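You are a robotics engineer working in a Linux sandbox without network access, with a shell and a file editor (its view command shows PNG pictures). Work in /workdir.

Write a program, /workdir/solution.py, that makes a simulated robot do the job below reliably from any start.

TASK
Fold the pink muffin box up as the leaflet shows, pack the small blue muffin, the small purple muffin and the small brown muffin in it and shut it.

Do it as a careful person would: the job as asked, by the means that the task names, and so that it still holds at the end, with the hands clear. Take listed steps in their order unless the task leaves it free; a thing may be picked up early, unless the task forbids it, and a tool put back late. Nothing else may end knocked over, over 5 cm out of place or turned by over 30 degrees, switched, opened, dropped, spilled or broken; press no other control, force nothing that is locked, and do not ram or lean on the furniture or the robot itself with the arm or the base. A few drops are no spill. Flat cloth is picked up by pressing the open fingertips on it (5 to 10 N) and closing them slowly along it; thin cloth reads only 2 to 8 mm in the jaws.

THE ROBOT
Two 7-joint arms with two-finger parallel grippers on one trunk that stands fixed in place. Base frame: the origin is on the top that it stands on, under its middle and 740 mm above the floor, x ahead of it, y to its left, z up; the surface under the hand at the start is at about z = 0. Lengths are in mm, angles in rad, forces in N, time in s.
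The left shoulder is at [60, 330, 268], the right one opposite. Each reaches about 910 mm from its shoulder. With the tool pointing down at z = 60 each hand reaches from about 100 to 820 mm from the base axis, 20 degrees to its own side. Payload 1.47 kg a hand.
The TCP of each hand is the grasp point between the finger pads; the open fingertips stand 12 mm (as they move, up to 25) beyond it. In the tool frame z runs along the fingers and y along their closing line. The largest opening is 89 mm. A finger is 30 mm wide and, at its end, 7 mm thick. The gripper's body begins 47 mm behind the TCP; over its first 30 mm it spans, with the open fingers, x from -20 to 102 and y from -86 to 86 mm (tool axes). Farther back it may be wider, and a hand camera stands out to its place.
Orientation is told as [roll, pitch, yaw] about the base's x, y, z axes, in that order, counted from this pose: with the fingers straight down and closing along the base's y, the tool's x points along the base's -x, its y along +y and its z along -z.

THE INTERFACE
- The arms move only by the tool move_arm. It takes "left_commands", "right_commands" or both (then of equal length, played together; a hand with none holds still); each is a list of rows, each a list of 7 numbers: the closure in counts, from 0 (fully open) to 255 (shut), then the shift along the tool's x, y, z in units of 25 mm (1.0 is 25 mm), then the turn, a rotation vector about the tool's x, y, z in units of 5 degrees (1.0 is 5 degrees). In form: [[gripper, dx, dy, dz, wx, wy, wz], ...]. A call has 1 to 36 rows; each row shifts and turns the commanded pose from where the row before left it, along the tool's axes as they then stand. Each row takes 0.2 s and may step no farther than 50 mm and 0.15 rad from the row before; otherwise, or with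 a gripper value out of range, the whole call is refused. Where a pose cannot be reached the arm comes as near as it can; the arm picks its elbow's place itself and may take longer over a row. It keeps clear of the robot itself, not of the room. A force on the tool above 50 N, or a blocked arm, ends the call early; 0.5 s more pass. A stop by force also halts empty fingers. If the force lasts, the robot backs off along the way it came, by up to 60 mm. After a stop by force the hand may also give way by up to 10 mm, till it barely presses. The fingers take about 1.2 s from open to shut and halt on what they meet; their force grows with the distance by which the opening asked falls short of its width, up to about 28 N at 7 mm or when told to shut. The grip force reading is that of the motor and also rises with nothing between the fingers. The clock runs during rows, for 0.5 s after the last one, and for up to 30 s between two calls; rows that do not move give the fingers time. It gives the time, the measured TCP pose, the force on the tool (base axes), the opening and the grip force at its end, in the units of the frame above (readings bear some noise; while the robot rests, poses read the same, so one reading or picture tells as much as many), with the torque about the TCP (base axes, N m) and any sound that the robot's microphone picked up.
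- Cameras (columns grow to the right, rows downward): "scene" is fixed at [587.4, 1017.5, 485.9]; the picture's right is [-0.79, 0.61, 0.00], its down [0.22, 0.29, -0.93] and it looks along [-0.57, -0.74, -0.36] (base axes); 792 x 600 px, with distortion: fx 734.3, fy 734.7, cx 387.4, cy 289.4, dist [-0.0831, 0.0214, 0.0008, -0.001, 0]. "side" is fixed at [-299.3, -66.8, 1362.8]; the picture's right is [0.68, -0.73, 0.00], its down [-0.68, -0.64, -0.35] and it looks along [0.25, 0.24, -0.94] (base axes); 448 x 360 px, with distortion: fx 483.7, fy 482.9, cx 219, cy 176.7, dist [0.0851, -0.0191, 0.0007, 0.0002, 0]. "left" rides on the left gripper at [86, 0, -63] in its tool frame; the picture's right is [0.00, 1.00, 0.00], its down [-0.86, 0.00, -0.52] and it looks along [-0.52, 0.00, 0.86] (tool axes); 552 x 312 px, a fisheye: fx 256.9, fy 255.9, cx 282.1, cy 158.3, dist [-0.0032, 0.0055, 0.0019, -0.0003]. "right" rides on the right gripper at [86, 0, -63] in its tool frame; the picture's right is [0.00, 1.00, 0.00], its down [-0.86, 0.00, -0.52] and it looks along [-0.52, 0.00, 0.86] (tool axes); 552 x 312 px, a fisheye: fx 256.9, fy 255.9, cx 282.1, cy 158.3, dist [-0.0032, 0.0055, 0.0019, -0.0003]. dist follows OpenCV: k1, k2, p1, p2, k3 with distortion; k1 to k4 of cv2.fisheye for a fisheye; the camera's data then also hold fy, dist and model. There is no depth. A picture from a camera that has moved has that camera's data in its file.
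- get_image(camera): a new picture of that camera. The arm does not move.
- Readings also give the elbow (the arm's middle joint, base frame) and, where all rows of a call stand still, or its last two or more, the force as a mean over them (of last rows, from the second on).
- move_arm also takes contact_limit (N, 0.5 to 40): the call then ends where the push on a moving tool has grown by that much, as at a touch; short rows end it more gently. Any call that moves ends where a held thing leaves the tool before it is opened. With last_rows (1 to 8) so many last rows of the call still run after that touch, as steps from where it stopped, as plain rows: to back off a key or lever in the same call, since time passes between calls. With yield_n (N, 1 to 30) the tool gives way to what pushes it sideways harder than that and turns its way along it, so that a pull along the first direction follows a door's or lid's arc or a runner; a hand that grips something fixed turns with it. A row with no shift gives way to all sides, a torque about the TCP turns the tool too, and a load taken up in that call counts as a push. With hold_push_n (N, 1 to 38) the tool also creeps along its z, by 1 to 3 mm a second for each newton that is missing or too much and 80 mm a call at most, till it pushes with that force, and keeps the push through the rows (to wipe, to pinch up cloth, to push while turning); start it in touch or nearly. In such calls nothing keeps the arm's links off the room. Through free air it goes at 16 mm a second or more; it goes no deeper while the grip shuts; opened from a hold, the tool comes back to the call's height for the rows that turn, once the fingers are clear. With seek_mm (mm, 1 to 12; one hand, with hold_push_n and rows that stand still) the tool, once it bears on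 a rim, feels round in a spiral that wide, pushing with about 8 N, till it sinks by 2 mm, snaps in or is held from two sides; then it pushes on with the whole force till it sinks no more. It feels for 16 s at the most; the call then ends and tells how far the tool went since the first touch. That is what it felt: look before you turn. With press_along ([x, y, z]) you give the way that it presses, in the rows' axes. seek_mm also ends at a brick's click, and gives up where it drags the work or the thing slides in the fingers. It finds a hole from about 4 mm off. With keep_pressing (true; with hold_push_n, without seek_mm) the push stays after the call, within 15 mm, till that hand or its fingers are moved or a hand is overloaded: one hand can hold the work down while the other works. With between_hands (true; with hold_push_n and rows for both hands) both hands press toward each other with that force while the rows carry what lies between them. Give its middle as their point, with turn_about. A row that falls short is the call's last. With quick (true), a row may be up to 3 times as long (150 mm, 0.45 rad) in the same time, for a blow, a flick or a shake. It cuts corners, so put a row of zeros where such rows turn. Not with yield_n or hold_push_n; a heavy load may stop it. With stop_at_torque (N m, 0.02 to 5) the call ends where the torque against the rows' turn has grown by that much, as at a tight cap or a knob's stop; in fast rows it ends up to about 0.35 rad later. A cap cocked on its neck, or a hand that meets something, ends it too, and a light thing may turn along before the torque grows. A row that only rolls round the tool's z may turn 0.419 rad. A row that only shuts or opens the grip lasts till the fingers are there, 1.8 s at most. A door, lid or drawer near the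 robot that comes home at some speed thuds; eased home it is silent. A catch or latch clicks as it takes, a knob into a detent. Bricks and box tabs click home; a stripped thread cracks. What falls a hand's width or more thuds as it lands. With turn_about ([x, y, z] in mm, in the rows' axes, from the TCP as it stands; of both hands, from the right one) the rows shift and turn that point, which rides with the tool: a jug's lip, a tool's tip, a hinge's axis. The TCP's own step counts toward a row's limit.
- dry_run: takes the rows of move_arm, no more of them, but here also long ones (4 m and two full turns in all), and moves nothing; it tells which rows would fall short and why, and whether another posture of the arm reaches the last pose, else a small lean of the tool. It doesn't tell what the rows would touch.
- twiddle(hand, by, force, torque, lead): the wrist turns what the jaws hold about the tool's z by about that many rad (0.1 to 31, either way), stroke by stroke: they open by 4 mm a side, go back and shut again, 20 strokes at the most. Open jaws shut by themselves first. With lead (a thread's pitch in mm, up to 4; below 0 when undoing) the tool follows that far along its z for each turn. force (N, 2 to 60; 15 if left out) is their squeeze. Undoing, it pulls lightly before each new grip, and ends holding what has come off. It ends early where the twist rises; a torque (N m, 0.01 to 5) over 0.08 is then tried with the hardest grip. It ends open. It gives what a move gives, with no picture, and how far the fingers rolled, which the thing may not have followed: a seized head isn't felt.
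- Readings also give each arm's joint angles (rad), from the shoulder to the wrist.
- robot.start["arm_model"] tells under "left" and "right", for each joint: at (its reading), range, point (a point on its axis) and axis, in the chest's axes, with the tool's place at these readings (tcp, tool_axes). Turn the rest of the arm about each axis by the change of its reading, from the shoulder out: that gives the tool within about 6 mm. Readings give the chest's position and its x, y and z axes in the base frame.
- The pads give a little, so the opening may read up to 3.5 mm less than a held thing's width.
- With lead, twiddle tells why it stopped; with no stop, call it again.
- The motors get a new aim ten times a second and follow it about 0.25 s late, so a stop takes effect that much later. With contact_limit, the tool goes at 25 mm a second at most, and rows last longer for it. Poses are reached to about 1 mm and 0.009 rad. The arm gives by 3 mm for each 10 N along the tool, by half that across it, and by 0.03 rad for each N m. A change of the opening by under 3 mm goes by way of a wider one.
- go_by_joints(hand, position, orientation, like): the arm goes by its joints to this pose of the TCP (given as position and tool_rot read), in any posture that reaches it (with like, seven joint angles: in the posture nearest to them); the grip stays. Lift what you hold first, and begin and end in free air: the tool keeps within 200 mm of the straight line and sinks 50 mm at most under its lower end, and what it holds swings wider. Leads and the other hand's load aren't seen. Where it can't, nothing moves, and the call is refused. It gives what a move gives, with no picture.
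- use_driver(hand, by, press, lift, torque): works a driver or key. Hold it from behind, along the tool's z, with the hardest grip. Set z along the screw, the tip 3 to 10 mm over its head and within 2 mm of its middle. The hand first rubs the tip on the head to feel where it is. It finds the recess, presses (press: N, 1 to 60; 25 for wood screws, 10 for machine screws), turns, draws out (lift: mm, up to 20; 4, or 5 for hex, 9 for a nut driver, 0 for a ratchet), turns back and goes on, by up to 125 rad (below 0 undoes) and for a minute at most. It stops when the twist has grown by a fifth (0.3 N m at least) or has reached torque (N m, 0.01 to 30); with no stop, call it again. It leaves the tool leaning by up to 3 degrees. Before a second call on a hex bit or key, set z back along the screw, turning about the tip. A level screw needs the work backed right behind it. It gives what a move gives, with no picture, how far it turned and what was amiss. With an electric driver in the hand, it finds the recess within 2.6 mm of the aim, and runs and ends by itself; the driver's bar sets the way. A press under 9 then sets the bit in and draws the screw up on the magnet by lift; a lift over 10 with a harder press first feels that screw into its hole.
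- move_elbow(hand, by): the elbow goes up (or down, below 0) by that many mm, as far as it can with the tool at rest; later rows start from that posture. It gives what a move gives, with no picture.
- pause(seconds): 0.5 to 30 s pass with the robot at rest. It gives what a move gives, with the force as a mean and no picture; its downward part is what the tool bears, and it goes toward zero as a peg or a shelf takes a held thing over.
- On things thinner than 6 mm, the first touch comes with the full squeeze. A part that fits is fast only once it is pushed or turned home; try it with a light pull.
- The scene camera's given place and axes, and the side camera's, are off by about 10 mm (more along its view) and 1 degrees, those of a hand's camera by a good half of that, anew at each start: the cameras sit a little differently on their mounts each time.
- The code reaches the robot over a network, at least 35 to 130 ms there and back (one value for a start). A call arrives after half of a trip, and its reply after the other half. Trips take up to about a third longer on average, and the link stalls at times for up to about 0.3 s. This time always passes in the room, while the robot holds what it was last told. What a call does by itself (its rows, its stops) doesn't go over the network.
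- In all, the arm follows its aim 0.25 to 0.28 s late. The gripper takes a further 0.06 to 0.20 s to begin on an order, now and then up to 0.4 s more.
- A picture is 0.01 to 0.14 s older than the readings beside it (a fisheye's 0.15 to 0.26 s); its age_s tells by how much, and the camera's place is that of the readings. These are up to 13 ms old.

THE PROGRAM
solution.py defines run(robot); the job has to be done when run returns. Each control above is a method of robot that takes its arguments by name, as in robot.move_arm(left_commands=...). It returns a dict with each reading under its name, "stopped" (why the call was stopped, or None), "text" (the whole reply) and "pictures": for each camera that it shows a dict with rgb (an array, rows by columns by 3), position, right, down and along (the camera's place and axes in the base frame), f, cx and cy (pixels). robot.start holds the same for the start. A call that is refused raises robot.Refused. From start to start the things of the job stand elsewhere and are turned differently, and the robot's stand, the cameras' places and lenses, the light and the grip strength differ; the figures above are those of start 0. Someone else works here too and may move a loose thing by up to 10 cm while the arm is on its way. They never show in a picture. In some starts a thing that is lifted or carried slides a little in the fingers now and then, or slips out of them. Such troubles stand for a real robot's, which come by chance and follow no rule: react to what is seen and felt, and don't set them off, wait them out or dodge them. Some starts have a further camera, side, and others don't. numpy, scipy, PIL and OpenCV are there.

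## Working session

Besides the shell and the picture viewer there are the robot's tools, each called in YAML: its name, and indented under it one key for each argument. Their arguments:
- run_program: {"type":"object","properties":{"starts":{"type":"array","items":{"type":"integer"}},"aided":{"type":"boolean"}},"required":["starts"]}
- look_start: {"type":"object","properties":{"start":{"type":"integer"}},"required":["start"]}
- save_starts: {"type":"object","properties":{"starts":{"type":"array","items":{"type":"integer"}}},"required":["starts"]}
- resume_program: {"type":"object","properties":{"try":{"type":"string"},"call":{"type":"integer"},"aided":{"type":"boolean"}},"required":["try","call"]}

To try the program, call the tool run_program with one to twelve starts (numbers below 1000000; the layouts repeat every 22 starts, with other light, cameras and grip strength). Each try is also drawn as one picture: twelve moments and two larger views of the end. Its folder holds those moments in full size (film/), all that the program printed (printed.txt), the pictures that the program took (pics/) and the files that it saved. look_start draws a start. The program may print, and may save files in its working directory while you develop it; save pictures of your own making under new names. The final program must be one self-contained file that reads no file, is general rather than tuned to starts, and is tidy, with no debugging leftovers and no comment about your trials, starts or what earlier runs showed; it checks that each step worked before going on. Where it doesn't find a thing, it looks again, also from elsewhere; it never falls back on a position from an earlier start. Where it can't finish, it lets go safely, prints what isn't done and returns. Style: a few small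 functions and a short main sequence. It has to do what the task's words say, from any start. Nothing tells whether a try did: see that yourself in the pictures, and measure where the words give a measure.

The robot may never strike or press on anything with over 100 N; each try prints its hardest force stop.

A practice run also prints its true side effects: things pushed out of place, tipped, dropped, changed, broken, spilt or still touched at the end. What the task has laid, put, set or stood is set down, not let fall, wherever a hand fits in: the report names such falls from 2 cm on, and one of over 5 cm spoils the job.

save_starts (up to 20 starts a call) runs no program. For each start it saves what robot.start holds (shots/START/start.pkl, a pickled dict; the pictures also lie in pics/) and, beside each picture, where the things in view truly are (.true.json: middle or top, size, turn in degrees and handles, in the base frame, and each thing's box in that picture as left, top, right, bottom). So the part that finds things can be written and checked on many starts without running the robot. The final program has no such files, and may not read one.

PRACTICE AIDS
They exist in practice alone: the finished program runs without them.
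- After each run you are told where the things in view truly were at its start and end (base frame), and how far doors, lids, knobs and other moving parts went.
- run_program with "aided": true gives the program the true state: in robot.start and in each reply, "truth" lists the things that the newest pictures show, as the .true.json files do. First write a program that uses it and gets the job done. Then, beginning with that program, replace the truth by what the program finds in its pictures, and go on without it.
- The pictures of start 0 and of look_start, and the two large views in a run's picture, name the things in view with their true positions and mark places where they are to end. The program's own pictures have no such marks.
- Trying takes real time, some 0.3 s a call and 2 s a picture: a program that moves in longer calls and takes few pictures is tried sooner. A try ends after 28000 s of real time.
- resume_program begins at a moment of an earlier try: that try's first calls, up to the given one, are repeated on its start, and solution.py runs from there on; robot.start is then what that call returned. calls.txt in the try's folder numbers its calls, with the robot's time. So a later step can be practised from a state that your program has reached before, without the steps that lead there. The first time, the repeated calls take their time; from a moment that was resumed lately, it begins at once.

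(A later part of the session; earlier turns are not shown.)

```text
truly, at the end (base frame, mm): pink muffin box middle [213.0, -66.0, 2.0], turned 177.0 degrees; small blue muffin middle [239.0, -45.0, 20.0], turned 115.0 degrees; pink muffin box inside top [213.0, -68.0, 3.0], turned 177.0 degrees; small purple muffin middle [212.0, -98.0, 20.0], turned 98.0 degrees; small brown muffin middle [179.0, -42.0, 20.0], turned -107.0 degrees; box leaflet middle [415.0, -196.0, 133.0], turned -92.0 degrees; pink muffin box lid middle [212.0, -74.0, 51.0], turned to 93.6 degrees (shut 90.0, open 0.0); pink muffin box left back ear middle [257.0, -147.0, 27.0], turned to 89.5 degrees (shut 90.0, open 0.0); pink muffin box left lid wing middle [283.0, -74.0, 31.0], turned to 93.4 degrees (shut 90.0, open 0.0); pink muffin box left side middle [289.0, -70.0, 27.0], turned to 89.8 degrees (shut 90.0, open 0.0); pink muffin box back wall middle [209.0, -149.0, 27.0], turned to 87.6 degrees (shut 90.0, open 0.0); pink muffin box wall top middle [216.0, 12.0, 53.0], turned to 86.9 degrees (shut 90.0, open 0.0); pink muffin box left front ear middle [264.0, 10.0, 27.0], turned to 89.6 degrees (shut 90.0, open 0.0); pink muffin box inner wall middle [216.0, 8.0, 28.0], turned to 92.2 degrees (shut 90.0, open 0.0); pink muffin box front wall middle [217.0, 15.0, 27.0], turned to 89.4 degrees (shut 90.0, open 0.0); pink muffin box right side middle [136.0, -63.0, 27.0], turned to 89.5 degrees (shut 90.0, open 0.0)
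truly, parts that move: pink muffin box left side turns from 90 (shut) to 0 (open) degrees: -0 at the start, -0 to 149.4 on the way, 89.8 at the end; pink muffin box left front ear turns from 90 (shut) to 0 (open) degrees: -0 at the start, -37.3 to 170.8 on the way, 89.6 at the end; pink muffin box left back ear turns from 90 (shut) to 0 (open) degrees: 0 at the start, -37.3 to 169.4 on the way, 89.5 at the end; pink muffin box front wall turns from 90 (shut) to 0 (open) degrees: -0 at the start, -0.2 to 90.5 on the way, 89.4 at the end; pink muffin box wall top turns from 90 (shut) to 0 (open) degrees: -0 at the start, -0.3 to 90 on the way, 86.9 at the end; pink muffin box inner wall turns from 90 (shut) to 0 (open) degrees: 0 at the start, 0 to 154.8 on the way, 92.2 at the end; pink muffin box left lid wing turns from 90 (shut) to 0 (open) degrees: 0 at the start, 0 to 171.9 on the way, 93.4 at the end; pink muffin box back wall turns from 90 (shut) to 0 (open) degrees: -0 at the start, -2.5 to 90.5 on the way, 87.6 at the end
Again: INJECTED sweep 1
Again: no muffin is between the fingers
Again: INJECTED lid
The box is folded, packed and shut.

start 1018: the program ran to its end; ended at 989 s after 533 calls; force stops 0; side effects: none; picture: runs/060_start1018/film.png
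truly, at the start (base frame, mm): pink muffin box middle [152.0, 137.0, 2.0], turned -164.0 degrees; small blue muffin middle [105.0, 538.0, 21.0], turned 73.0 degrees; pink muffin box inside top [152.0, 136.0, 3.0], turned -164.0 degrees; small purple muffin middle [191.0, 520.0, 21.0], turned 143.0 degrees; small brown muffin middle [273.0, 487.0, 21.0], turned -147.0 degrees; box leaflet middle [423.0, 119.0, 133.0], turned -77.0 degrees; pink muffin box left back ear middle [279.0, 62.0, 2.0], turned to 0.0 degrees (shut 90.0, open 0.0); pink muffin box left lid wing middle [297.0, -42.0, 2.0], turned to 0.0 degrees (shut 90.0, open 0.0); pink muffin box left side middle [250.0, 165.0, 2.0], turned to -0.0 degrees (shut 90.0, open 0.0); pink muffin box lid middle [208.0, -64.0, 2.0], turned to 0.0 degrees (shut 90.0, open 0.0); pink muffin box back wall middle [181.0, 34.0, 2.0], turned to -0.0 degrees (shut 90.0, open 0.0); pink muffin box lid flap middle [235.0, -158.0, 2.0], turned to 0.0 degrees (shut 90.0, open 0.0); folded blue t-shirt middle [292.0, 871.0, 31.0], turned -89.0 degrees; long platter middle [190.0, 516.0, 6.0], turned -107.0 degrees; pink muffin box left front ear middle [221.0, 268.0, 2.0], turned to -0.0 degrees (shut 90.0, open 0.0); pink muffin box right lid wing middle [121.0, -92.0, 2.0], turned to 0.0 degrees (shut 90.0, open 0.0)
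truly, at the end (base frame, mm): pink muffin box middle [189.0, 192.0, 2.0], turned 180.0 degrees; small blue muffin middle [222.0, 216.0, 20.0], turned -5.0 degrees; pink muffin box inside top [189.0, 191.0, 3.0], turned 180.0 degrees; box leaflet middle [424.0, 120.0, 133.0], turned -77.0 degrees; pink muffin box left back ear middle [236.0, 114.0, 26.0], turned to 89.5 degrees (shut 90.0, open 0.0); pink muffin box lid middle [189.0, 185.0, 51.0], turned to 93.6 degrees (shut 90.0, open 0.0); pink muffin box back wall middle [188.0, 110.0, 27.0], turned to 87.6 degrees (shut 90.0, open 0.0); pink muffin box left lid wing middle [259.0, 188.0, 31.0], turned to 93.1 degrees (shut 90.0, open 0.0); pink muffin box left side middle [264.0, 192.0, 27.0], turned to 91.5 degrees (shut 90.0, open 0.0); pink muffin box right back ear middle [140.0, 114.0, 27.0], turned to 89.5 degrees (shut 90.0, open 0.0); pink muffin box wall top middle [189.0, 271.0, 53.0], turned to 85.8 degrees (shut 90.0, open 0.0); pink muffin box right lid wing middle [117.0, 188.0, 31.0], turned to 91.6 degrees (shut 90.0, open 0.0); pink muffin box left front ear middle [235.0, 271.0, 26.0], turned to 89.6 degrees (shut 90.0, open 0.0); pink muffin box right side middle [112.0, 192.0, 27.0], turned to 90.0 degrees (shut 90.0, open 0.0); pink muffin box lid flap middle [189.0, 262.0, 28.0], turned to 86.2 degrees (shut 90.0, open 0.0); pink muffin box inner wall middle [189.0, 267.0, 28.0], turned to 93.4 degrees (shut 90.0, open 0.0)
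truly, parts that move: pink muffin box left back ear turns from 90 (shut) to 0 (open) degrees: 0 at the start, -74.2 to 169.3 on the way, 89.5 at the end; pink muffin box left lid wing turns from 90 (shut) to 0 (open) degrees: 0 at the start, 0 to 172 on the way, 93.1 at the end; pink muffin box left side turns from 90 (shut) to 0 (open) degrees: -0 at the start, -0 to 159.8 on the way, 91.5 at the end; pink muffin box lid turns from 90 (shut) to 0 (open) degrees: 0 at the start, -0.6 to 93.9 on the way, 93.6 at the end; pink muffin box back wall turns from 90 (shut) to 0 (open) degrees: -0 at the start, -2.5 to 90.5 on the way, 87.6 at the end; pink muffin box lid flap turns from 90 (shut) to 0 (open) degrees: 0 at the start, 0 to 128.9 on the way, 86.2 at the end; pink muffin box left front ear turns from 90 (shut) to 0 (open) degrees: -0 at the start, -74.2 to 169.6 on the way, 89.6 at the end; pink muffin box right lid wing turns from 90 (shut) to 0 (open) degrees: 0 at the start, 0 to 170.5 on the way, 91.6 at the end
Again: INJECTED sweep 6
Again: no muffin is between the fingers
Again: INJECTED lid
The box is folded, packed and shut.

start 1041: the program ran to its end; ended at 898 s after 471 calls; force stops 1, the hardest at 50 N; side effects: gift purple was dropped, not set down; small purple muffin was let fall 7 cm into its place; picture: runs/060_start1041/film.png
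truly, at the start (base frame, mm): pink muffin box middle [161.0, -194.0, 2.0], turned 180.0 degrees; small blue muffin middle [365.0, 224.0, 21.0], turned -65.0 degrees; pink muffin box inside top [161.0, -195.0, 3.0], turned 180.0 degrees; small purple muffin middle [289.0, 179.0, 21.0], turned 5.0 degrees; small brown muffin middle [205.0, 150.0, 21.0], turned 75.0 degrees; box leaflet middle [403.0, -168.0, 133.0], turned -93.0 degrees; long platter middle [287.0, 183.0, 6.0], turned 115.0 degrees; pink muffin box left front ear middle [263.0, -86.0, 2.0], turned to -0.0 degrees (shut 90.0, open 0.0); pink muffin box left side middle [263.0, -194.0, 2.0], turned to -0.0 degrees (shut 90.0, open 0.0); pink muffin box front wall middle [161.0, -86.0, 2.0], turned to -0.0 degrees (shut 90.0, open 0.0); pink muffin box left back ear middle [263.0, -300.0, 2.0], turned to 0.0 degrees (shut 90.0, open 0.0); pink muffin box wall top middle [161.0, -58.0, 2.0], turned to -0.0 degrees (shut 90.0, open 0.0); pink muffin box inner wall middle [161.0, -29.0, 2.0], turned to 0.0 degrees (shut 90.0, open 0.0); folded blue t-shirt middle [292.0, 571.0, 31.0], turned -89.0 degrees; folded navy t-shirt middle [295.0, 575.0, 10.0], turned -91.0 degrees; pink muffin box back wall middle [161.0, -301.0, 2.0], turned to -0.0 degrees (shut 90.0, open 0.0)
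truly, at the end (base frame, mm): pink muffin box middle [391.0, 10.0, 2.0], turned -180.0 degrees; small blue muffin middle [365.0, 224.0, 21.0], turned -65.0 degrees; pink muffin box inside top [391.0, 8.0, 3.0], turned -180.0 degrees; small purple muffin middle [355.0, 136.0, 22.0], turned -69.0 degrees; small brown muffin middle [417.0, 31.0, 20.0], turned 99.0 degrees; pink muffin box lid flap middle [392.0, -235.0, 137.0], turned to 69.9 degrees (shut 90.0, open 0.0); pink muffin box lid middle [392.0, -177.0, 73.0], turned to -0.1 degrees (shut 90.0, open 0.0); pink muffin box left lid wing middle [463.0, -169.0, 91.0], turned to 91.4 degrees (shut 90.0, open 0.0); pink muffin box right lid wing middle [321.0, -169.0, 91.0], turned to 91.6 degrees (shut 90.0, open 0.0); folded blue t-shirt middle [292.0, 571.0, 31.0], turned -89.0 degrees; folded navy t-shirt middle [295.0, 575.0, 10.0], turned -91.0 degrees; box leaflet middle [605.0, -163.0, 133.0], turned -90.0 degrees; pink muffin box back wall middle [392.0, -93.0, 16.0], turned to 34.3 degrees (shut 90.0, open 0.0); pink muffin box left back ear middle [439.0, -67.0, 27.0], turned to 92.4 degrees (shut 90.0, open 0.0); pink muffin box right back ear middle [344.0, -68.0, 27.0], turned to 91.2 degrees (shut 90.0, open 0.0)
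truly, parts that move: pink muffin box left front ear turns from 90 (shut) to 0 (open) degrees: -0 at the start, -76.7 to 170.8 on the way, 89.6 at the end; pink muffin box left side turns from 90 (shut) to 0 (open) degrees: -0 at the start, -0 to 160.6 on the way, 90 at the end; pink muffin box front wall turns from 90 (shut) to 0 (open) degrees: -0 at the start, -0.2 to 90.5 on the way, 89.4 at the end; pink muffin box left back ear turns from 90 (shut) to 0 (open) degrees: 0 at the start, -76.7 to 172 on the way, 92.4 at the end; pink muffin box wall top turns from 90 (shut) to 0 (open) degrees: -0 at the start, -1 to 92 on the way, 89.8 at the end; pink muffin box inner wall turns from 90 (shut) to 0 (open) degrees: 0 at the start, 0 to 154.8 on the way, 89.4 at the end; pink muffin box back wall turns from 90 (shut) to 0 (open) degrees: -0 at the start, -2.1 to 34.6 on the way, 34.3 at the end; pink muffin box right front ear turns from 90 (shut) to 0 (open) degrees: -0 at the start, -74.1 to 171.2 on the way, 89.6 at the end
Again: the right hand was stopped in row 4 (right hand): the force on the tool passed its limit at 50 N (the readings are from after the stop); the commanded pose is now the measured one
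Again: INJECTED sweep 4
Again: no muffin is between the fingers
Stopped: not all muffins are to be seen. Not done: pack muffins, shut lid, put leaflet back

start 1042: the program ran to its end; ended at 819 s after 451 calls; force stops 0; side effects: gift purple was dropped, not set down; small purple muffin was let fall 7 cm into its place; picture: runs/060_start1042/film.png
truly, at the start (base frame, mm): pink muffin box middle [130.0, -174.0, 2.0], turned -179.0 degrees; small blue muffin middle [192.0, 174.0, 21.0], turned 109.0 degrees; pink muffin box inside top [130.0, -176.0, 3.0], turned -179.0 degrees; small purple muffin middle [273.0, 210.0, 21.0], turned 179.0 degrees; small brown muffin middle [359.0, 231.0, 21.0], turned -111.0 degrees; box leaflet middle [419.0, -168.0, 133.0], turned -85.0 degrees; pink muffin box left front ear middle [230.0, -65.0, 2.0], turned to -0.0 degrees (shut 90.0, open 0.0); pink muffin box left side middle [232.0, -173.0, 2.0], turned to -0.0 degrees (shut 90.0, open 0.0); long platter middle [274.0, 206.0, 6.0], turned -71.0 degrees; pink muffin box left back ear middle [233.0, -280.0, 2.0], turned to 0.0 degrees (shut 90.0, open 0.0); pink muffin box front wall middle [128.0, -67.0, 2.0], turned to -0.0 degrees (shut 90.0, open 0.0); pink muffin box wall top middle [127.0, -38.0, 2.0], turned to -0.0 degrees (shut 90.0, open 0.0); pink muffin box inner wall middle [127.0, -10.0, 2.0], turned to 0.0 degrees (shut 90.0, open 0.0); folded blue t-shirt middle [292.0, 571.0, 31.0], turned -89.0 degrees; folded navy t-shirt middle [295.0, 575.0, 10.0], turned -91.0 degrees; pink muffin box back wall middle [131.0, -282.0, 2.0], turned to -0.0 degrees (shut 90.0, open 0.0)
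truly, at the end (base frame, mm): pink muffin box middle [373.0, 36.0, 2.0], turned 180.0 degrees; small blue muffin middle [404.0, 59.0, 20.0], turned 129.0 degrees; pink muffin box inside top [373.0, 34.0, 3.0], turned 180.0 degrees; small purple muffin middle [349.0, 38.0, 20.0], turned -116.0 degrees; small brown muffin middle [359.0, 231.0, 21.0], turned -111.0 degrees; pink muffin box lid flap middle [373.0, -210.0, 136.0], turned to 68.6 degrees (shut 90.0, open 0.0); folded blue t-shirt middle [292.0, 571.0, 31.0], turned -89.0 degrees; pink muffin box left lid wing middle [444.0, -143.0, 91.0], turned to 92.5 degrees (shut 90.0, open 0.0); pink muffin box lid middle [373.0, -151.0, 73.0], turned to -0.1 degrees (shut 90.0, open 0.0); folded navy t-shirt middle [295.0, 575.0, 10.0], turned -91.0 degrees; box leaflet middle [606.0, -174.0, 133.0], turned -90.0 degrees; pink muffin box right lid wing middle [302.0, -143.0, 91.0], turned to 92.0 degrees (shut 90.0, open 0.0); pink muffin box back wall middle [373.0, -67.0, 16.0], turned to 34.1 degrees (shut 90.0, open 0.0); pink muffin box left back ear middle [421.0, -42.0, 27.0], turned to 90.1 degrees (shut 90.0, open 0.0); pink muffin box right back ear middle [325.0, -40.0, 27.0], turned to 93.7 degrees (shut 90.0, open 0.0)
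truly, parts that move: pink muffin box left front ear turns from 90 (shut) to 0 (open) degrees: -0 at the start, -74 to 170.4 on the way, 89.6 at the end; pink muffin box left side turns from 90 (shut) to 0 (open) degrees: -0 at the start, -0 to 159.9 on the way, 89.8 at the end; pink muffin box left back ear turns from 90 (shut) to 0 (open) degrees: 0 at the start, -74 to 169.5 on the way, 90.1 at the end; pink muffin box front wall turns from 90 (shut) to 0 (open) degrees: -0 at the start, -0.2 to 90.5 on the way, 89.4 at the end; pink muffin box wall top turns from 90 (shut) to 0 (open) degrees: -0 at the start, -0.9 to 93.4 on the way, 91.4 at the end; pink muffin box inner wall turns from 90 (shut) to 0 (open) degrees: 0 at the start, 0 to 154.8 on the way, 87.8 at the end; pink muffin box back wall turns from 90 (shut) to 0 (open) degrees: -0 at the start, -2.3 to 34.3 on the way, 34.1 at the end; pink muffin box right front ear turns from 90 (shut) to 0 (open) degrees: -0 at the start, -77 to 169.8 on the way, 89.6 at the end
Again: no muffin is between the fingers
Stopped: not all muffins are to be seen. Not done: pack muffins, shut lid, put leaflet back

start 1046: the program ran to its end; ended at 805 s after 436 calls; force stops 0; side effects: gift purple was dropped, not set down; small purple muffin was let fall 6 cm into its place; picture: runs/060_start1046/film.png
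truly, at the start (base frame, mm): pink muffin box middle [170.0, -159.0, 2.0], turned 169.0 degrees; small blue muffin middle [365.0, 186.0, 21.0], turned -72.0 degrees; pink muffin box inside top [170.0, -161.0, 3.0], turned 169.0 degrees; small purple muffin middle [284.0, 152.0, 21.0], turned -2.0 degrees; small brown muffin middle [197.0, 133.0, 21.0], turned 68.0 degrees; box leaflet middle [418.0, -223.0, 133.0], turned -100.0 degrees; long platter middle [282.0, 156.0, 6.0], turned 108.0 degrees; pink muffin box left side middle [270.0, -179.0, 2.0], turned to -0.0 degrees (shut 90.0, open 0.0); pink muffin box left front ear middle [291.0, -74.0, 2.0], turned to -0.0 degrees (shut 90.0, open 0.0); pink muffin box left back ear middle [249.0, -284.0, 2.0], turned to 0.0 degrees (shut 90.0, open 0.0); pink muffin box front wall middle [191.0, -54.0, 2.0], turned to -0.0 degrees (shut 90.0, open 0.0); pink muffin box inner wall middle [202.0, 2.0, 2.0], turned to 0.0 degrees (shut 90.0, open 0.0); pink muffin box wall top middle [197.0, -26.0, 2.0], turned to -0.0 degrees (shut 90.0, open 0.0); pink muffin box back wall middle [149.0, -265.0, 2.0], turned to -0.0 degrees (shut 90.0, open 0.0); pink muffin box left lid wing middle [218.0, -386.0, 2.0], turned to 0.0 degrees (shut 90.0, open 0.0)
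truly, at the end (base frame, mm): pink muffin box middle [397.0, 5.0, 2.0], turned -180.0 degrees; small blue muffin middle [365.0, 187.0, 21.0], turned -73.0 degrees; pink muffin box inside top [397.0, 3.0, 3.0], turned -180.0 degrees; small purple muffin middle [321.0, 152.0, 21.0], turned -13.0 degrees; small brown muffin middle [424.0, 29.0, 20.0], turned 80.0 degrees; pink muffin box lid flap middle [398.0, -241.0, 135.0], turned to 69.5 degrees (shut 90.0, open 0.0); pink muffin box lid middle [398.0, -183.0, 72.0], turned to -0.2 degrees (shut 90.0, open 0.0); pink muffin box left lid wing middle [469.0, -174.0, 91.0], turned to 92.8 degrees (shut 90.0, open 0.0); box leaflet middle [607.0, -207.0, 133.0], turned -90.0 degrees; folded blue t-shirt middle [292.0, 571.0, 31.0], turned -89.0 degrees; folded navy t-shirt middle [295.0, 575.0, 10.0], turned -91.0 degrees; pink muffin box back wall middle [398.0, -98.0, 16.0], turned to 33.9 degrees (shut 90.0, open 0.0); pink muffin box left back ear middle [446.0, -72.0, 27.0], turned to 92.5 degrees (shut 90.0, open 0.0); pink muffin box right back ear middle [349.0, -71.0, 28.0], turned to 94.1 degrees (shut 90.0, open 0.0)
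truly, parts that move: pink muffin box left side turns from 90 (shut) to 0 (open) degrees: -0 at the start, -0 to 159.7 on the way, 89.7 at the end; pink muffin box left front ear turns from 90 (shut) to 0 (open) degrees: -0 at the start, -73.7 to 170.3 on the way, 89.6 at the end; pink muffin box left back ear turns from 90 (shut) to 0 (open) degrees: 0 at the start, -73.7 to 169.4 on the way, 92.5 at the end; pink muffin box front wall turns from 90 (shut) to 0 (open) degrees: -0 at the start, -0.2 to 90.6 on the way, 89.4 at the end; pink muffin box inner wall turns from 90 (shut) to 0 (open) degrees: 0 at the start, 0 to 154.8 on the way, 92.4 at the end; pink muffin box wall top turns from 90 (shut) to 0 (open) degrees: -0 at the start, -0.4 to 88.7 on the way, 86.8 at the end; pink muffin box back wall turns from 90 (shut) to 0 (open) degrees: -0 at the start, -1.8 to 34.2 on the way, 33.9 at the end; pink muffin box left lid wing turns from 90 (shut) to 0 (open) degrees: 0 at the start, 0 to 171.3 on the way, 92.8 at the end
Again: INJECTED sweep 2
Again: no muffin is between the fingers
Stopped: not all muffins are to be seen. Not done: pack muffins, shut lid, put leaflet back

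start 1049: the program ran to its end; ended at 1081 s after 595 calls; force stops 1, the hardest at 50 N; side effects: gift brown was dropped, not set down; small brown muffin was let fall 7 cm into its place; picture: runs/060_start1049/film.png
truly, at the start (base frame, mm): pink muffin box middle [144.0, -157.0, 2.0], turned 177.0 degrees; small blue muffin middle [239.0, 170.0, 21.0], turned 163.0 degrees; pink muffin box inside top [144.0, -159.0, 3.0], turned 177.0 degrees; small purple muffin middle [256.0, 257.0, 21.0], turned -127.0 degrees; small brown muffin middle [289.0, 339.0, 21.0], turned -57.0 degrees; box leaflet middle [408.0, -190.0, 133.0], turned -91.0 degrees; long platter middle [260.0, 256.0, 6.0], turned -17.0 degrees; pink muffin box left front ear middle [252.0, -55.0, 2.0], turned to -0.0 degrees (shut 90.0, open 0.0); pink muffin box left side middle [246.0, -162.0, 2.0], turned to -0.0 degrees (shut 90.0, open 0.0)
truly, at the end (base frame, mm): pink muffin box middle [223.0, -26.0, 2.0], turned 180.0 degrees; small blue muffin middle [223.0, -57.0, 20.0], turned 93.0 degrees; pink muffin box inside top [223.0, -28.0, 3.0], turned 180.0 degrees; small purple muffin middle [256.0, -2.0, 20.0], turned -107.0 degrees; small brown muffin middle [185.0, 5.0, 20.0], turned -55.0 degrees; box leaflet middle [415.0, -192.0, 133.0], turned -90.0 degrees; pink muffin box lid middle [222.0, -33.0, 50.0], turned to 94.2 degrees (shut 90.0, open 0.0); pink muffin box left back ear middle [270.0, -105.0, 27.0], turned to 89.6 degrees (shut 90.0, open 0.0); pink muffin box back wall middle [222.0, -109.0, 27.0], turned to 87.6 degrees (shut 90.0, open 0.0); pink muffin box left lid wing middle [295.0, -31.0, 30.0], turned to 89.4 degrees (shut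 90.0, open 0.0); pink muffin box left side middle [299.0, -27.0, 27.0], turned to 90.0 degrees (shut 90.0, open 0.0); pink muffin box right back ear middle [175.0, -104.0, 26.0], turned to 89.8 degrees (shut 90.0, open 0.0); pink muffin box wall top middle [223.0, 53.0, 53.0], turned to 86.6 degrees (shut 90.0, open 0.0); long platter middle [260.0, 256.0, 6.0], turned -17.0 degrees; pink muffin box right lid wing middle [151.0, -30.0, 30.0], turned to 91.1 degrees (shut 90.0, open 0.0); pink muffin box right side middle [147.0, -25.0, 27.0], turned to 91.4 degrees (shut 90.0, open 0.0)
truly, parts that move: pink muffin box left front ear turns from 90 (shut) to 0 (open) degrees: -0 at the start, -72.9 to 170 on the way, 89.6 at the end; pink muffin box left side turns from 90 (shut) to 0 (open) degrees: -0 at the start, -0 to 159.5 on the way, 90 at the end; pink muffin box wall top turns from 90 (shut) to 0 (open) degrees: -0 at the start, -0.3 to 90.7 on the way, 86.6 at the end; pink muffin box front wall turns from 90 (shut) to 0 (open) degrees: -0 at the start, -0.2 to 90.6 on the way, 89.5 at the end; pink muffin box inner wall turns from 90 (shut) to 0 (open) degrees: 0 at the start, 0 to 154.8 on the way, 92.6 at the end; pink muffin box left back ear turns from 90 (shut) to 0 (open) degrees: 0 at the start, -72.8 to 170.1 on the way, 89.6 at the end; pink muffin box right front ear turns from 90 (shut) to 0 (open) degrees: -0 at the start, -76.8 to 169.8 on the way, 89.6 at the end; pink muffin box back wall turns from 90 (shut) to 0 (open) degrees: -0 at the start, -1.7 to 90.5 on the way, 87.6 at the end
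Again: the right hand was stopped in row 3 (right hand): the force on the tool passed its limit at 50 N (the readings are from after the stop); the commanded pose is now the measured one
Again: no muffin is between the fingers
Again: a finger came down on something beside the brown muffin
Again: a finger came down on something beside the brown muffin
Again: a finger came down on something beside the brown muffin
Again: a finger came down on something beside the brown muffin
Again: INJECTED lid
The box is folded, packed and shut.

start 1050: the program ran to its end; ended at 901 s after 471 calls; force stops 0; side effects: gift purple was dropped, not set down; small purple muffin was let fall 6 cm into its place; picture: runs/060_start1050/film.png
truly, at the start (base frame, mm): pink muffin box middle [122.0, -170.0, 2.0], turned 166.0 degrees; small blue muffin middle [221.0, 132.0, 21.0], turned -175.0 degrees; pink muffin box inside top [122.0, -172.0, 3.0], turned 166.0 degrees; small purple muffin middle [205.0, 219.0, 21.0], turned -105.0 degrees; small brown muffin middle [206.0, 307.0, 21.0], turned -35.0 degrees; box leaflet middle [388.0, -192.0, 133.0], turned -85.0 degrees; long platter middle [209.0, 219.0, 6.0], turned 5.0 degrees; pink muffin box left front ear middle [248.0, -92.0, 2.0], turned to -0.0 degrees (shut 90.0, open 0.0); folded blue t-shirt middle [292.0, 571.0, 31.0], turned -89.0 degrees; pink muffin box left side middle [221.0, -196.0, 2.0], turned to -0.0 degrees (shut 90.0, open 0.0); folded navy t-shirt middle [295.0, 575.0, 10.0], turned -91.0 degrees
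truly, at the end (base frame, mm): pink muffin box middle [403.0, -18.0, 2.0], turned -179.0 degrees; small blue muffin middle [221.0, 132.0, 21.0], turned -175.0 degrees; pink muffin box inside top [403.0, -20.0, 3.0], turned -179.0 degrees; small purple muffin middle [295.0, 122.0, 18.0], turned 178.0 degrees; small brown muffin middle [427.0, 5.0, 20.0], turned -25.0 degrees; pink muffin box lid flap middle [409.0, -259.0, 141.0], turned to 70.6 degrees (shut 90.0, open 0.0); pink muffin box lid middle [407.0, -203.0, 76.0], turned to -0.1 degrees (shut 90.0, open 0.0); pink muffin box left lid wing middle [479.0, -193.0, 94.0], turned to 91.4 degrees (shut 90.0, open 0.0); pink muffin box right lid wing middle [336.0, -196.0, 94.0], turned to 91.4 degrees (shut 90.0, open 0.0); folded blue t-shirt middle [292.0, 571.0, 31.0], turned -89.0 degrees; box leaflet middle [612.0, -200.0, 133.0], turned -90.0 degrees; folded navy t-shirt middle [295.0, 575.0, 10.0], turned -91.0 degrees; pink muffin box back wall middle [405.0, -121.0, 17.0], turned to 36.0 degrees (shut 90.0, open 0.0); pink muffin box left back ear middle [453.0, -94.0, 27.0], turned to 92.1 degrees (shut 90.0, open 0.0); pink muffin box right back ear middle [356.0, -96.0, 27.0], turned to 92.6 degrees (shut 90.0, open 0.0); pink muffin box left side middle [479.0, -17.0, 27.0], turned to 89.9 degrees (shut 90.0, open 0.0)
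truly, parts that move: pink muffin box left front ear turns from 90 (shut) to 0 (open) degrees: -0 at the start, -77.1 to 170.4 on the way, 89.6 at the end; pink muffin box left side turns from 90 (shut) to 0 (open) degrees: -0 at the start, -0 to 160.7 on the way, 89.9 at the end; pink muffin box front wall turns from 90 (shut) to 0 (open) degrees: -0 at the start, -0.2 to 90.6 on the way, 89.4 at the end; pink muffin box wall top turns from 90 (shut) to 0 (open) degrees: -0 at the start, -0.3 to 90.5 on the way, 88.5 at the end; pink muffin box inner wall turns from 90 (shut) to 0 (open) degrees: 0 at the start, 0 to 154.8 on the way, 90.7 at the end; pink muffin box left back ear turns from 90 (shut) to 0 (open) degrees: 0 at the start, -77.1 to 169.4 on the way, 92.1 at the end; pink muffin box right front ear turns from 90 (shut) to 0 (open) degrees: -0 at the start, -74.5 to 170.2 on the way, 89.6 at the end; pink muffin box back wall turns from 90 (shut) to 0 (open) degrees: -0 at the start, -2.1 to 36.4 on the way, 36 at the end
Again: INJECTED sweep 6
Again: no muffin is between the fingers
Stopped: not all muffins are to be seen. Not done: pack muffins, shut lid, put leaflet back
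```

```bash
cd /workdir; for s in 1012 1016 1042; do echo == $s; grep -A40 "INJECT drop" runs/060_start$s/log.txt | cut -c1-170 | head -42; done
```

```text
== 1012
INJECT drop at 0.75
#397 set_muffin L[273.4 305.9 89.9] w53 | bl(272,305,93)
#398 set_muffin L[271.7 306.3 89.8] w62 | bl(292,241,21 t167)
#399 set_muffin L[272. 306.2 86.3] w46 | bl(292,237,20 t180)
PRINT Again: no muffin is between the fingers
#400 print pic scene |
#401 let_go R[ 429.5 -251.7 105.2] w0 |
#402 rise R[ 430.7 -250.8 129.4] w0 |
#403 let_go L[272.1 306.3 88.5] w60 |
#404 rise L[272.1 306. 131.4] w60 |
#405 park_right R[ 429.4 -250.7 105.4] w0 |
#406 muffins_inside L[413.9 269.7 216.6] w0 |
#407 go_by_joints joints left [-33. -28. 37. 136. 18. 68. -6.] -> [ 9. -22. 0. 136. 1. 65. 9.] |
#408 muffins_inside pic left |
  SEE [327.4 229.4  -0.5] err [-0.6 -1.6  0.5] q1.00 
  MUF {'purple': array([-0.2,  0.1]), 'brown': array([ 2.9, -3.3])}
#409 rise L[413.4 270.7 290.5] w0 |
#410 swing_to L[328.7 289.2 289.7] w0 |
#411 survey_muffins pic left |
  MUF {'purple': array([-1.8,  2.9])}
#412 rise L[329.1 288.4 300.8] w0 |
#413 swing_to L[241.7 540.7 289.8] w0 |
#414 go_by_joints joints left [ 1. -50. -32. 135. -24. 90. -21.] -> [-50. -39. 0. 137. 0. 83. -50.] |
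#415 survey_muffins pic left |
  MUF {'purple': array([-0.2,  1.8]), 'brown': array([7.1, 0.4])}
#416 rise L[241.6 540.6 299.5] w0 |
#417 swing_to L[399.4 431.3 290.1] w0 |
#418 go_by_joints joints left [-43. -27. 21. 126. 9. 79. -26.] -> [-16. -25. -1. 127. -0. 78. -16.] |
#419 survey_muffins pic left |
  MUF {'purple': array([-0.4,  1.4]), 'brown': array([ 3.3, -2.2])}
#420 rise L[399.8 431.3 300.7] w0 |
#421 swing_to L[151.5 641.4 291.6] w0 |
#422 go_by_joints joints left [-45. -33. -21. 130. -12. 81. 8.] -> [-71. -30. -2. 130. -1. 80. -2.] |
#423 survey_muffins pic left |
  MUF {'purple': array([ 0.2, -4.2]), 'brown': array([1.2, 1.1])}
#424 rise L[152.5 641.4 301.8] w0 |
#425 swing_to L[297.9 620.8 290. ] w0 |
#426 survey_muffins pic left |
  MUF {'brown': array([2.6, 0.9])}
PRINT Stopped: not all muffins are to be seen. Not done: pack muffins, shut lid, put leaflet back
#427 print pic scene |
== 1016
INJECT drop at 0.75
#401 set_muffin L[267.1 321.4 87.3] w53 | pu(268,323,90)
#402 set_muffin L[268.1 320.8 88.9] w62 | pu(259,384,17 t179)
#403 set_muffin L[268.2 320.7 86.1] w46 | pu(259,385,17 t180)
PRINT Again: no muffin is between the fingers
#404 print pic scene |
#405 let_go R[ 430.4 -252.1 105. ] w0 |
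#406 rise R[ 429.7 -251.2 129.9] w0 |
#407 let_go L[268.1 320.7 88.4] w60 |
#408 rise L[267.8 320.1 129.9] w60 |
#409 park_right R[ 429.9 -252.5 105.4] w0 |
#410 muffins_inside L[417.1 267.7 214. ] w0 |
#411 muffins_inside pic left |
  SEE [332.4 228.9  -0.1] err [-0.6 -1.1 -0.1] q0.99 
  MUF {'blue': array([ 2. , -3.3]), 'brown': array([3., 0.])}
#412 rise L[416.7 268.1 290.2] w0 |
#413 swing_to L[333. 288.2 289.3] w0 |
#414 survey_muffins pic left |
  MUF {'brown': array([-2.4,  1.2])}
#415 rise L[332.9 288.6 299.9] w0 |
#416 swing_to L[240.7 540.2 288.8] w0 |
#417 go_by_joints joints left [ 3. -52. -33. 136. -25. 91. -20.] -> [-50. -40. 0. 137. 0. 83. -50.] |
#418 survey_muffins pic left |
  MUF {'blue': array([-0.5, -1.1]), 'brown': array([-2.3,  6.3])}
#419 rise L[240.7 540. 298.8] w0 |
#420 swing_to L[400.3 430.3 289.5] w0 |
#421 go_by_joints joints left [-42. -26. 21. 126. 9. 79. -26.] -> [-16. -25. -1. 127. -0. 78. -16.] |
#422 survey_muffins pic left |
  MUF {'blue': array([ 1.3, -0.9]), 'brown': array([1.9, 3.5])}
#423 rise L[400.2 430. 299.7] w0 |
#424 swing_to L[150. 640.4 290.6] w0 |
#425 go_by_joints joints left [-45. -33. -21. 131. -12. 81. 9.] -> [-72. -30. -2. 131. -1. 80. -3.] |
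#426 survey_muffins pic left |
  MUF {'blue': array([-2. ,  0.3]), 'brown': array([-4.9,  0.6])}
#427 rise L[149.9 640.1 300.5] w0 |
#428 swing_to L[299.7 620.4 290.8] w0 |
#429 survey_muffins pic left |
  MUF {'blue': array([ 0.1, -1. ])}
PRINT Stopped: not all muffins are to be seen. Not done: pack muffins, shut lid, put leaflet back
#430 print pic scene |
#431 let_go R[ 429.8 -252.4 105.2] w0 |
== 1042
INJECT drop at 0.75
#416 set_muffin L[323.9 96.7 90. ] w53 | pu(322,97,94)
#417 set_muffin L[324.9 96.6 89.1] w61 | B(373,36 y0.0) pu(349,38,20 t180)
#418 set_muffin L[325.6 97.6 86.4] w46 |
PRINT Again: no muffin is between the fingers
#419 print pic scene |
#420 let_go R[ 430.3 -434.8 104.8] w0 |
#421 rise R[ 430.3 -434.6 131.4] w0 |
#422 let_go L[325.6 97.6 88.6] w60 |
#423 rise L[325.2 97.7 130.4] w60 |
#424 park_right R[ 429.9 -435.2 104.9] w0 |
#425 muffins_inside L[457.8 78.5 213.8] w0 |
#426 go_by_joints joints left [-20. 0. 52. 115. 0. 65. 32.] -> [-20. -0. 52. 115. 0. 65. 32.] |
#427 muffins_inside pic left |
  SEE [373.4  36.7   0.2] err [0.4 0.7 0.2] q0.99 
  MUF {'blue': array([1.4, 0.6]), 'brown': array([ 2.5, -1. ])}
#428 rise L[456.9 78.4 289.1] w0 |
#429 swing_to L[373.6 96.7 291.9] w0 |
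#430 go_by_joints joints left [-27. -30. 50. 119. 23. 82. 106.] -> [ 34. -17. 2. 120. 1. 77. 126.] |
#431 survey_muffins pic left |
  MUF {'blue': array([0. , 1.7])}
#432 rise L[373.1 96.8 301.3] w0 |
#433 swing_to L[239.9 539.9 291.1] w0 |
#434 go_by_joints joints left [ 23. -64. -40. 133. -36. 101. -6.] -> [-50. -40. 0. 137. 0. 83. -50.] |
#435 survey_muffins pic left |
  MUF {'brown': array([0.3, 5.1])}
#436 rise L[240.4 539.6 301.8] w0 |
#437 swing_to L[399.3 427.9 289.2] w0 |
#438 go_by_joints joints left [-42. -27. 21. 126. 9. 79. -25.] -> [-16. -25. -1. 127. -0. 78. -16.] |
#439 survey_muffins pic left |
  MUF {'blue': array([1.1, 2. ]), 'brown': array([1.7, 3.3])}
#440 rise L[399.4 427.9 299.6] w0 |
#441 swing_to L[151.3 639.7 288.1] w0 |
#442 go_by_joints joints left [-45. -33. -21. 131. -12. 81. 9.] -> [-71. -31. -2. 131. -1. 79. -2.] |
#443 survey_muffins pic left |
  MUF {'brown': array([-0.4,  4.6])}
#444 rise L[152. 640.4 298.3] w0 |
#445 swing_to L[299.1 618.6 289.2] w0 |
#446 survey_muffins pic left |
  MUF {}
PRINT Stopped: not all muffins are to be seen. Not done: pack muffins, shut lid, put leaflet back
```

```bash
cd /workdir; grep -B8 -A22 "INJECTED sweep" runs/060_start1014/log.txt | cut -c1-190; for s in 1041 1049; do echo == $s; grep -B4 -A14 "passed its limit" runs/060_start$s/log.txt | cut -c1-190 | head -24; done; grep -B6 "come open" runs/060_start1015/log.txt | cut -c1-250
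```

```text
#87 seat R[448.3 -63.1 3.7] w0 row 12: TOUCH | LS15
#88 seat R[447.8 -63.5 3.6] w0 F[ 6 -1 1] |
#89 swing R[436.3 -58.3 26.8] w0 F[ 5 -1 0] | LS45
#90 lift_panel R[416.3 -49.2 34.6] w0 F[ 3 -1 -1] | LS72
#91 fold_panel R[453.2 -65.4 36.9] w0 | LS34
#92 fold_panel R[450.8 -64.5 25.4] w0 |
#93 fold_panel R[371.9 -26.4 32.5] w0 F[ 2 -1 0] | LS129
#94 fold_panel R[364.8 -20.9 22.1] w0 F[ 2 -5 16] | LBE-26 LFE-26 LS146
PRINT Again: INJECTED sweep 1
#95 print pic scene |
#96 let_go R[364.2 -20.6 21.5] w0 F[ 2 -5 14] | LBE-32 LFE-32 LS148
#97 rise R[358.9 -22.1 123. ] w0 | LBE-12 LFE-12 LS82
#98 let_go L[337.2 46.5 7.9] w0 F[-4 3 28] |
#99 rise L[335.9 50.9 118.5] w0 F[1 2 0] | B(323,2 y-25.0)
#100 fold L[338.9 178.8 182. ] w0 |
#101 park_right R[ 432.8 -249.9 101.6] w0 |
#102 fold L[347.2 45.8 214.7] w0 |
#103 go_by_joints joints left [ 3. -17. 39. 128. 11. 65. 100.] -> [ 43. -13. 2. 129. 0. 64. 110.] |
#104 fold pic left |
  SEE! [324.3   0.9 -25.1] err [ 1.3 -1.1 -0.1] q0.94 {'far side': '-48/82', 'far front ear': '11/-12', 'far back ear': '1/-12'}
#105 fold_beside L[328.6 50.8 129.7] w0 |
#106 touch_down L[338. 43.9 10.8] w0 |
#107 touch_down L[339. 45.9 8.5] w0 row 7: TOUCH |
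#108 hold_down L[337.8 46.5 8.1] w0 F[ 2 -3 19] | B(322,2 y-25.0) LS81
#109 hold_down L[337.8 46.5 7.8] w0 F[-3 0 27] |
#110 fold_beside R[461.2 -67.9 98.2] w0 |
#111 lift_panel R[459.3 -68.2 1.5] w0 |
#112 lift_panel R[459.2 -67. 0.9] w0 |
#113 lift_panel R[457.4 -67. 0.1] w0 |
#114 seat R[434.8 -56.2 0.6] w0 |
#115 back_off R[457.8 -67.7 3.6] w0 |
== 1041
#213 lock_tabs R[ 249.4 -115.9 110.3] w0 | IW127
#214 touch_down R[281.8 -57.9 65.6] w0 |
#215 touch_down R[284.1 -58.2 59.9] w0 F[0 0 2] row 7: TOUCH |
#216 lock_tabs R[282.7 -58.7 58.8] w0 F[ 6 1 14] | B(334,-133 y1.0) WT41
#217 lock_tabs R[282.6 -57.3 57.5] w0 F[ 1 -5 30] row 4: the force on the tool passed its limit at 50 N (the readings are from after the stop) | B(334,-134 y1.0) IW110 WT62
PRINT Again: the right hand was stopped in row 4 (right hand): the force on the tool passed its limit at 50 N (the readings are from after the stop); the commanded pose is now the measured o
#218 print pic scene | B(334,-133 y1.0) WT61
#219 let_go R[282.7 -57. 57.6] w0 F[-1 -1 7] | B(335,-133 y1.0) IW111
#220 rise R[283.9 -57.5 127.7] w0 | B(335,-131 y2.0) IW115 WT55
#221 let_go L[349.7 -55.5 19.5] w32 | B(335,-128 y2.0) FW88 IW109 WT45
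#222 rise L[348.6 -54. 129.3] w32 | B(338,-142 y2.0) FW52 IW85 LFE89 RBE91 RFE89 WT33
#223 fold L[349.1 74.3 187.6] w32 |
#224 go_by_joints joints right [ 28. -32. 36. 162. -8. 31. -22.] -> [ 45. -27. 17. 161. -26. 34. -10.] |
#225 park_right R[ 339.6 -108.8 119.6] w0 |
#226 park_right R[ 431.8 -434.7 105.9] w0 |
#227 go_by_joints joints right [ 20. -9. -36. 142. -8. 45. -55.] -> [ -9. -7. -6. 142. -1. 45. -60.] |
#228 fold L[ 421.4 -131. 217. ] w0 |
#229 fold pic left |
  SEE! [ 338.4 -142.7    2.1] err [ 0.4 -0.7  0.1] q1.00 {'wall top': '10/33', 'inner wall': '101/85'}
#230 fold_front L[330.3 65.4 113.2] w0 |
== 1049
#220 lock_tabs R[ 248.7 -118.4 108.7] w0 F[-1 0 2] | IW126 WT42
#221 touch_down R[284.7 -56.3 66. ] w0 |
#222 touch_down R[283. -59.1 59.7] w0 row 9: TOUCH | WT43
#223 lock_tabs R[281.3 -59.6 58.2] w0 F[ 6 0 14] | B(337,-134 y2.0) IW125 WT45
#224 lock_tabs R[281. -57.9 57.4] w0 F[ 3 -3 27] row 3: the force on the tool passed its limit at 50 N (the readings are from after the stop) | B(337,-133 y1.0) IW109 WT63
PRINT Again: the right hand was stopped in row 3 (right hand): the force on the tool passed its limit at 50 N (the readings are from after the stop); the commanded pose is now the measured o
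#225 print pic scene |
#226 let_go R[281. -57.7 57.4] w0 F[-2 -2 7] |
#227 rise R[284.3 -57.3 128.7] w0 | B(336,-132 y1.0) IW116 WT55
#228 let_go L[348.9 -56.6 14.4] w32 | B(336,-126 y2.0) FW88 IW110 WT44
#229 rise L[350. -59.5 131.7] w32 | B(349,-122 y-3.0 t26) BW2 FW86 IW104 LFE89 WT39
#230 fold L[349.8 74.2 191.1] w31 | B(341,-115 y4.0) BW0 FW52 IW85 LBE90 LFE88 RFE89 WT31
#231 go_by_joints joints right [ 28. -32. 36. 162. -8. 31. -22.] -> [ 45. -28. 17. 161. -27. 34. -9.] |
#232 park_right R[ 338.1 -108.3 119.5] w0 |
#233 park_right R[ 432.8 -440.5 112.1] w0 |
#234 go_by_joints joints right [ 20. -10. -36. 142. -8. 46. -55.] -> [-10. -8. -6. 142. -1. 46. -61.] |
#235 fold L[ 416.7 -130.3 212.7] w0 |
#236 fold pic left |
  SEE! [ 339.2 -113.9    3.6] err [-1.8  1.1 -0.4] q1.00 {'front wall': '57/52', 'wall top': '11/31', 'inner wall': '101/85'}
#237 fold_front L[319.4 98.2 108.6] w0 |
#553 push_box L[251.4 -48.4 116.5] w70 |
#554 park_right R[ 430. -435.7 104.2] w0 |
#555 put_leaflet_back L[235.4 -49.5 214.8] w0 |
#556 go_by_joints joints left [ 29. -12. 34. 126. 8. 65. 59.] -> [ 63. -10. 3. 126. 1. 64. 65.] |
#557 put_leaflet_back pic left |
  SEE! [146.8 -33.5  -2.4] err [-0.2  0.5 -0.4] q0.96 {'lid': '84/94'}
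PRINT The lid has come open again.
```

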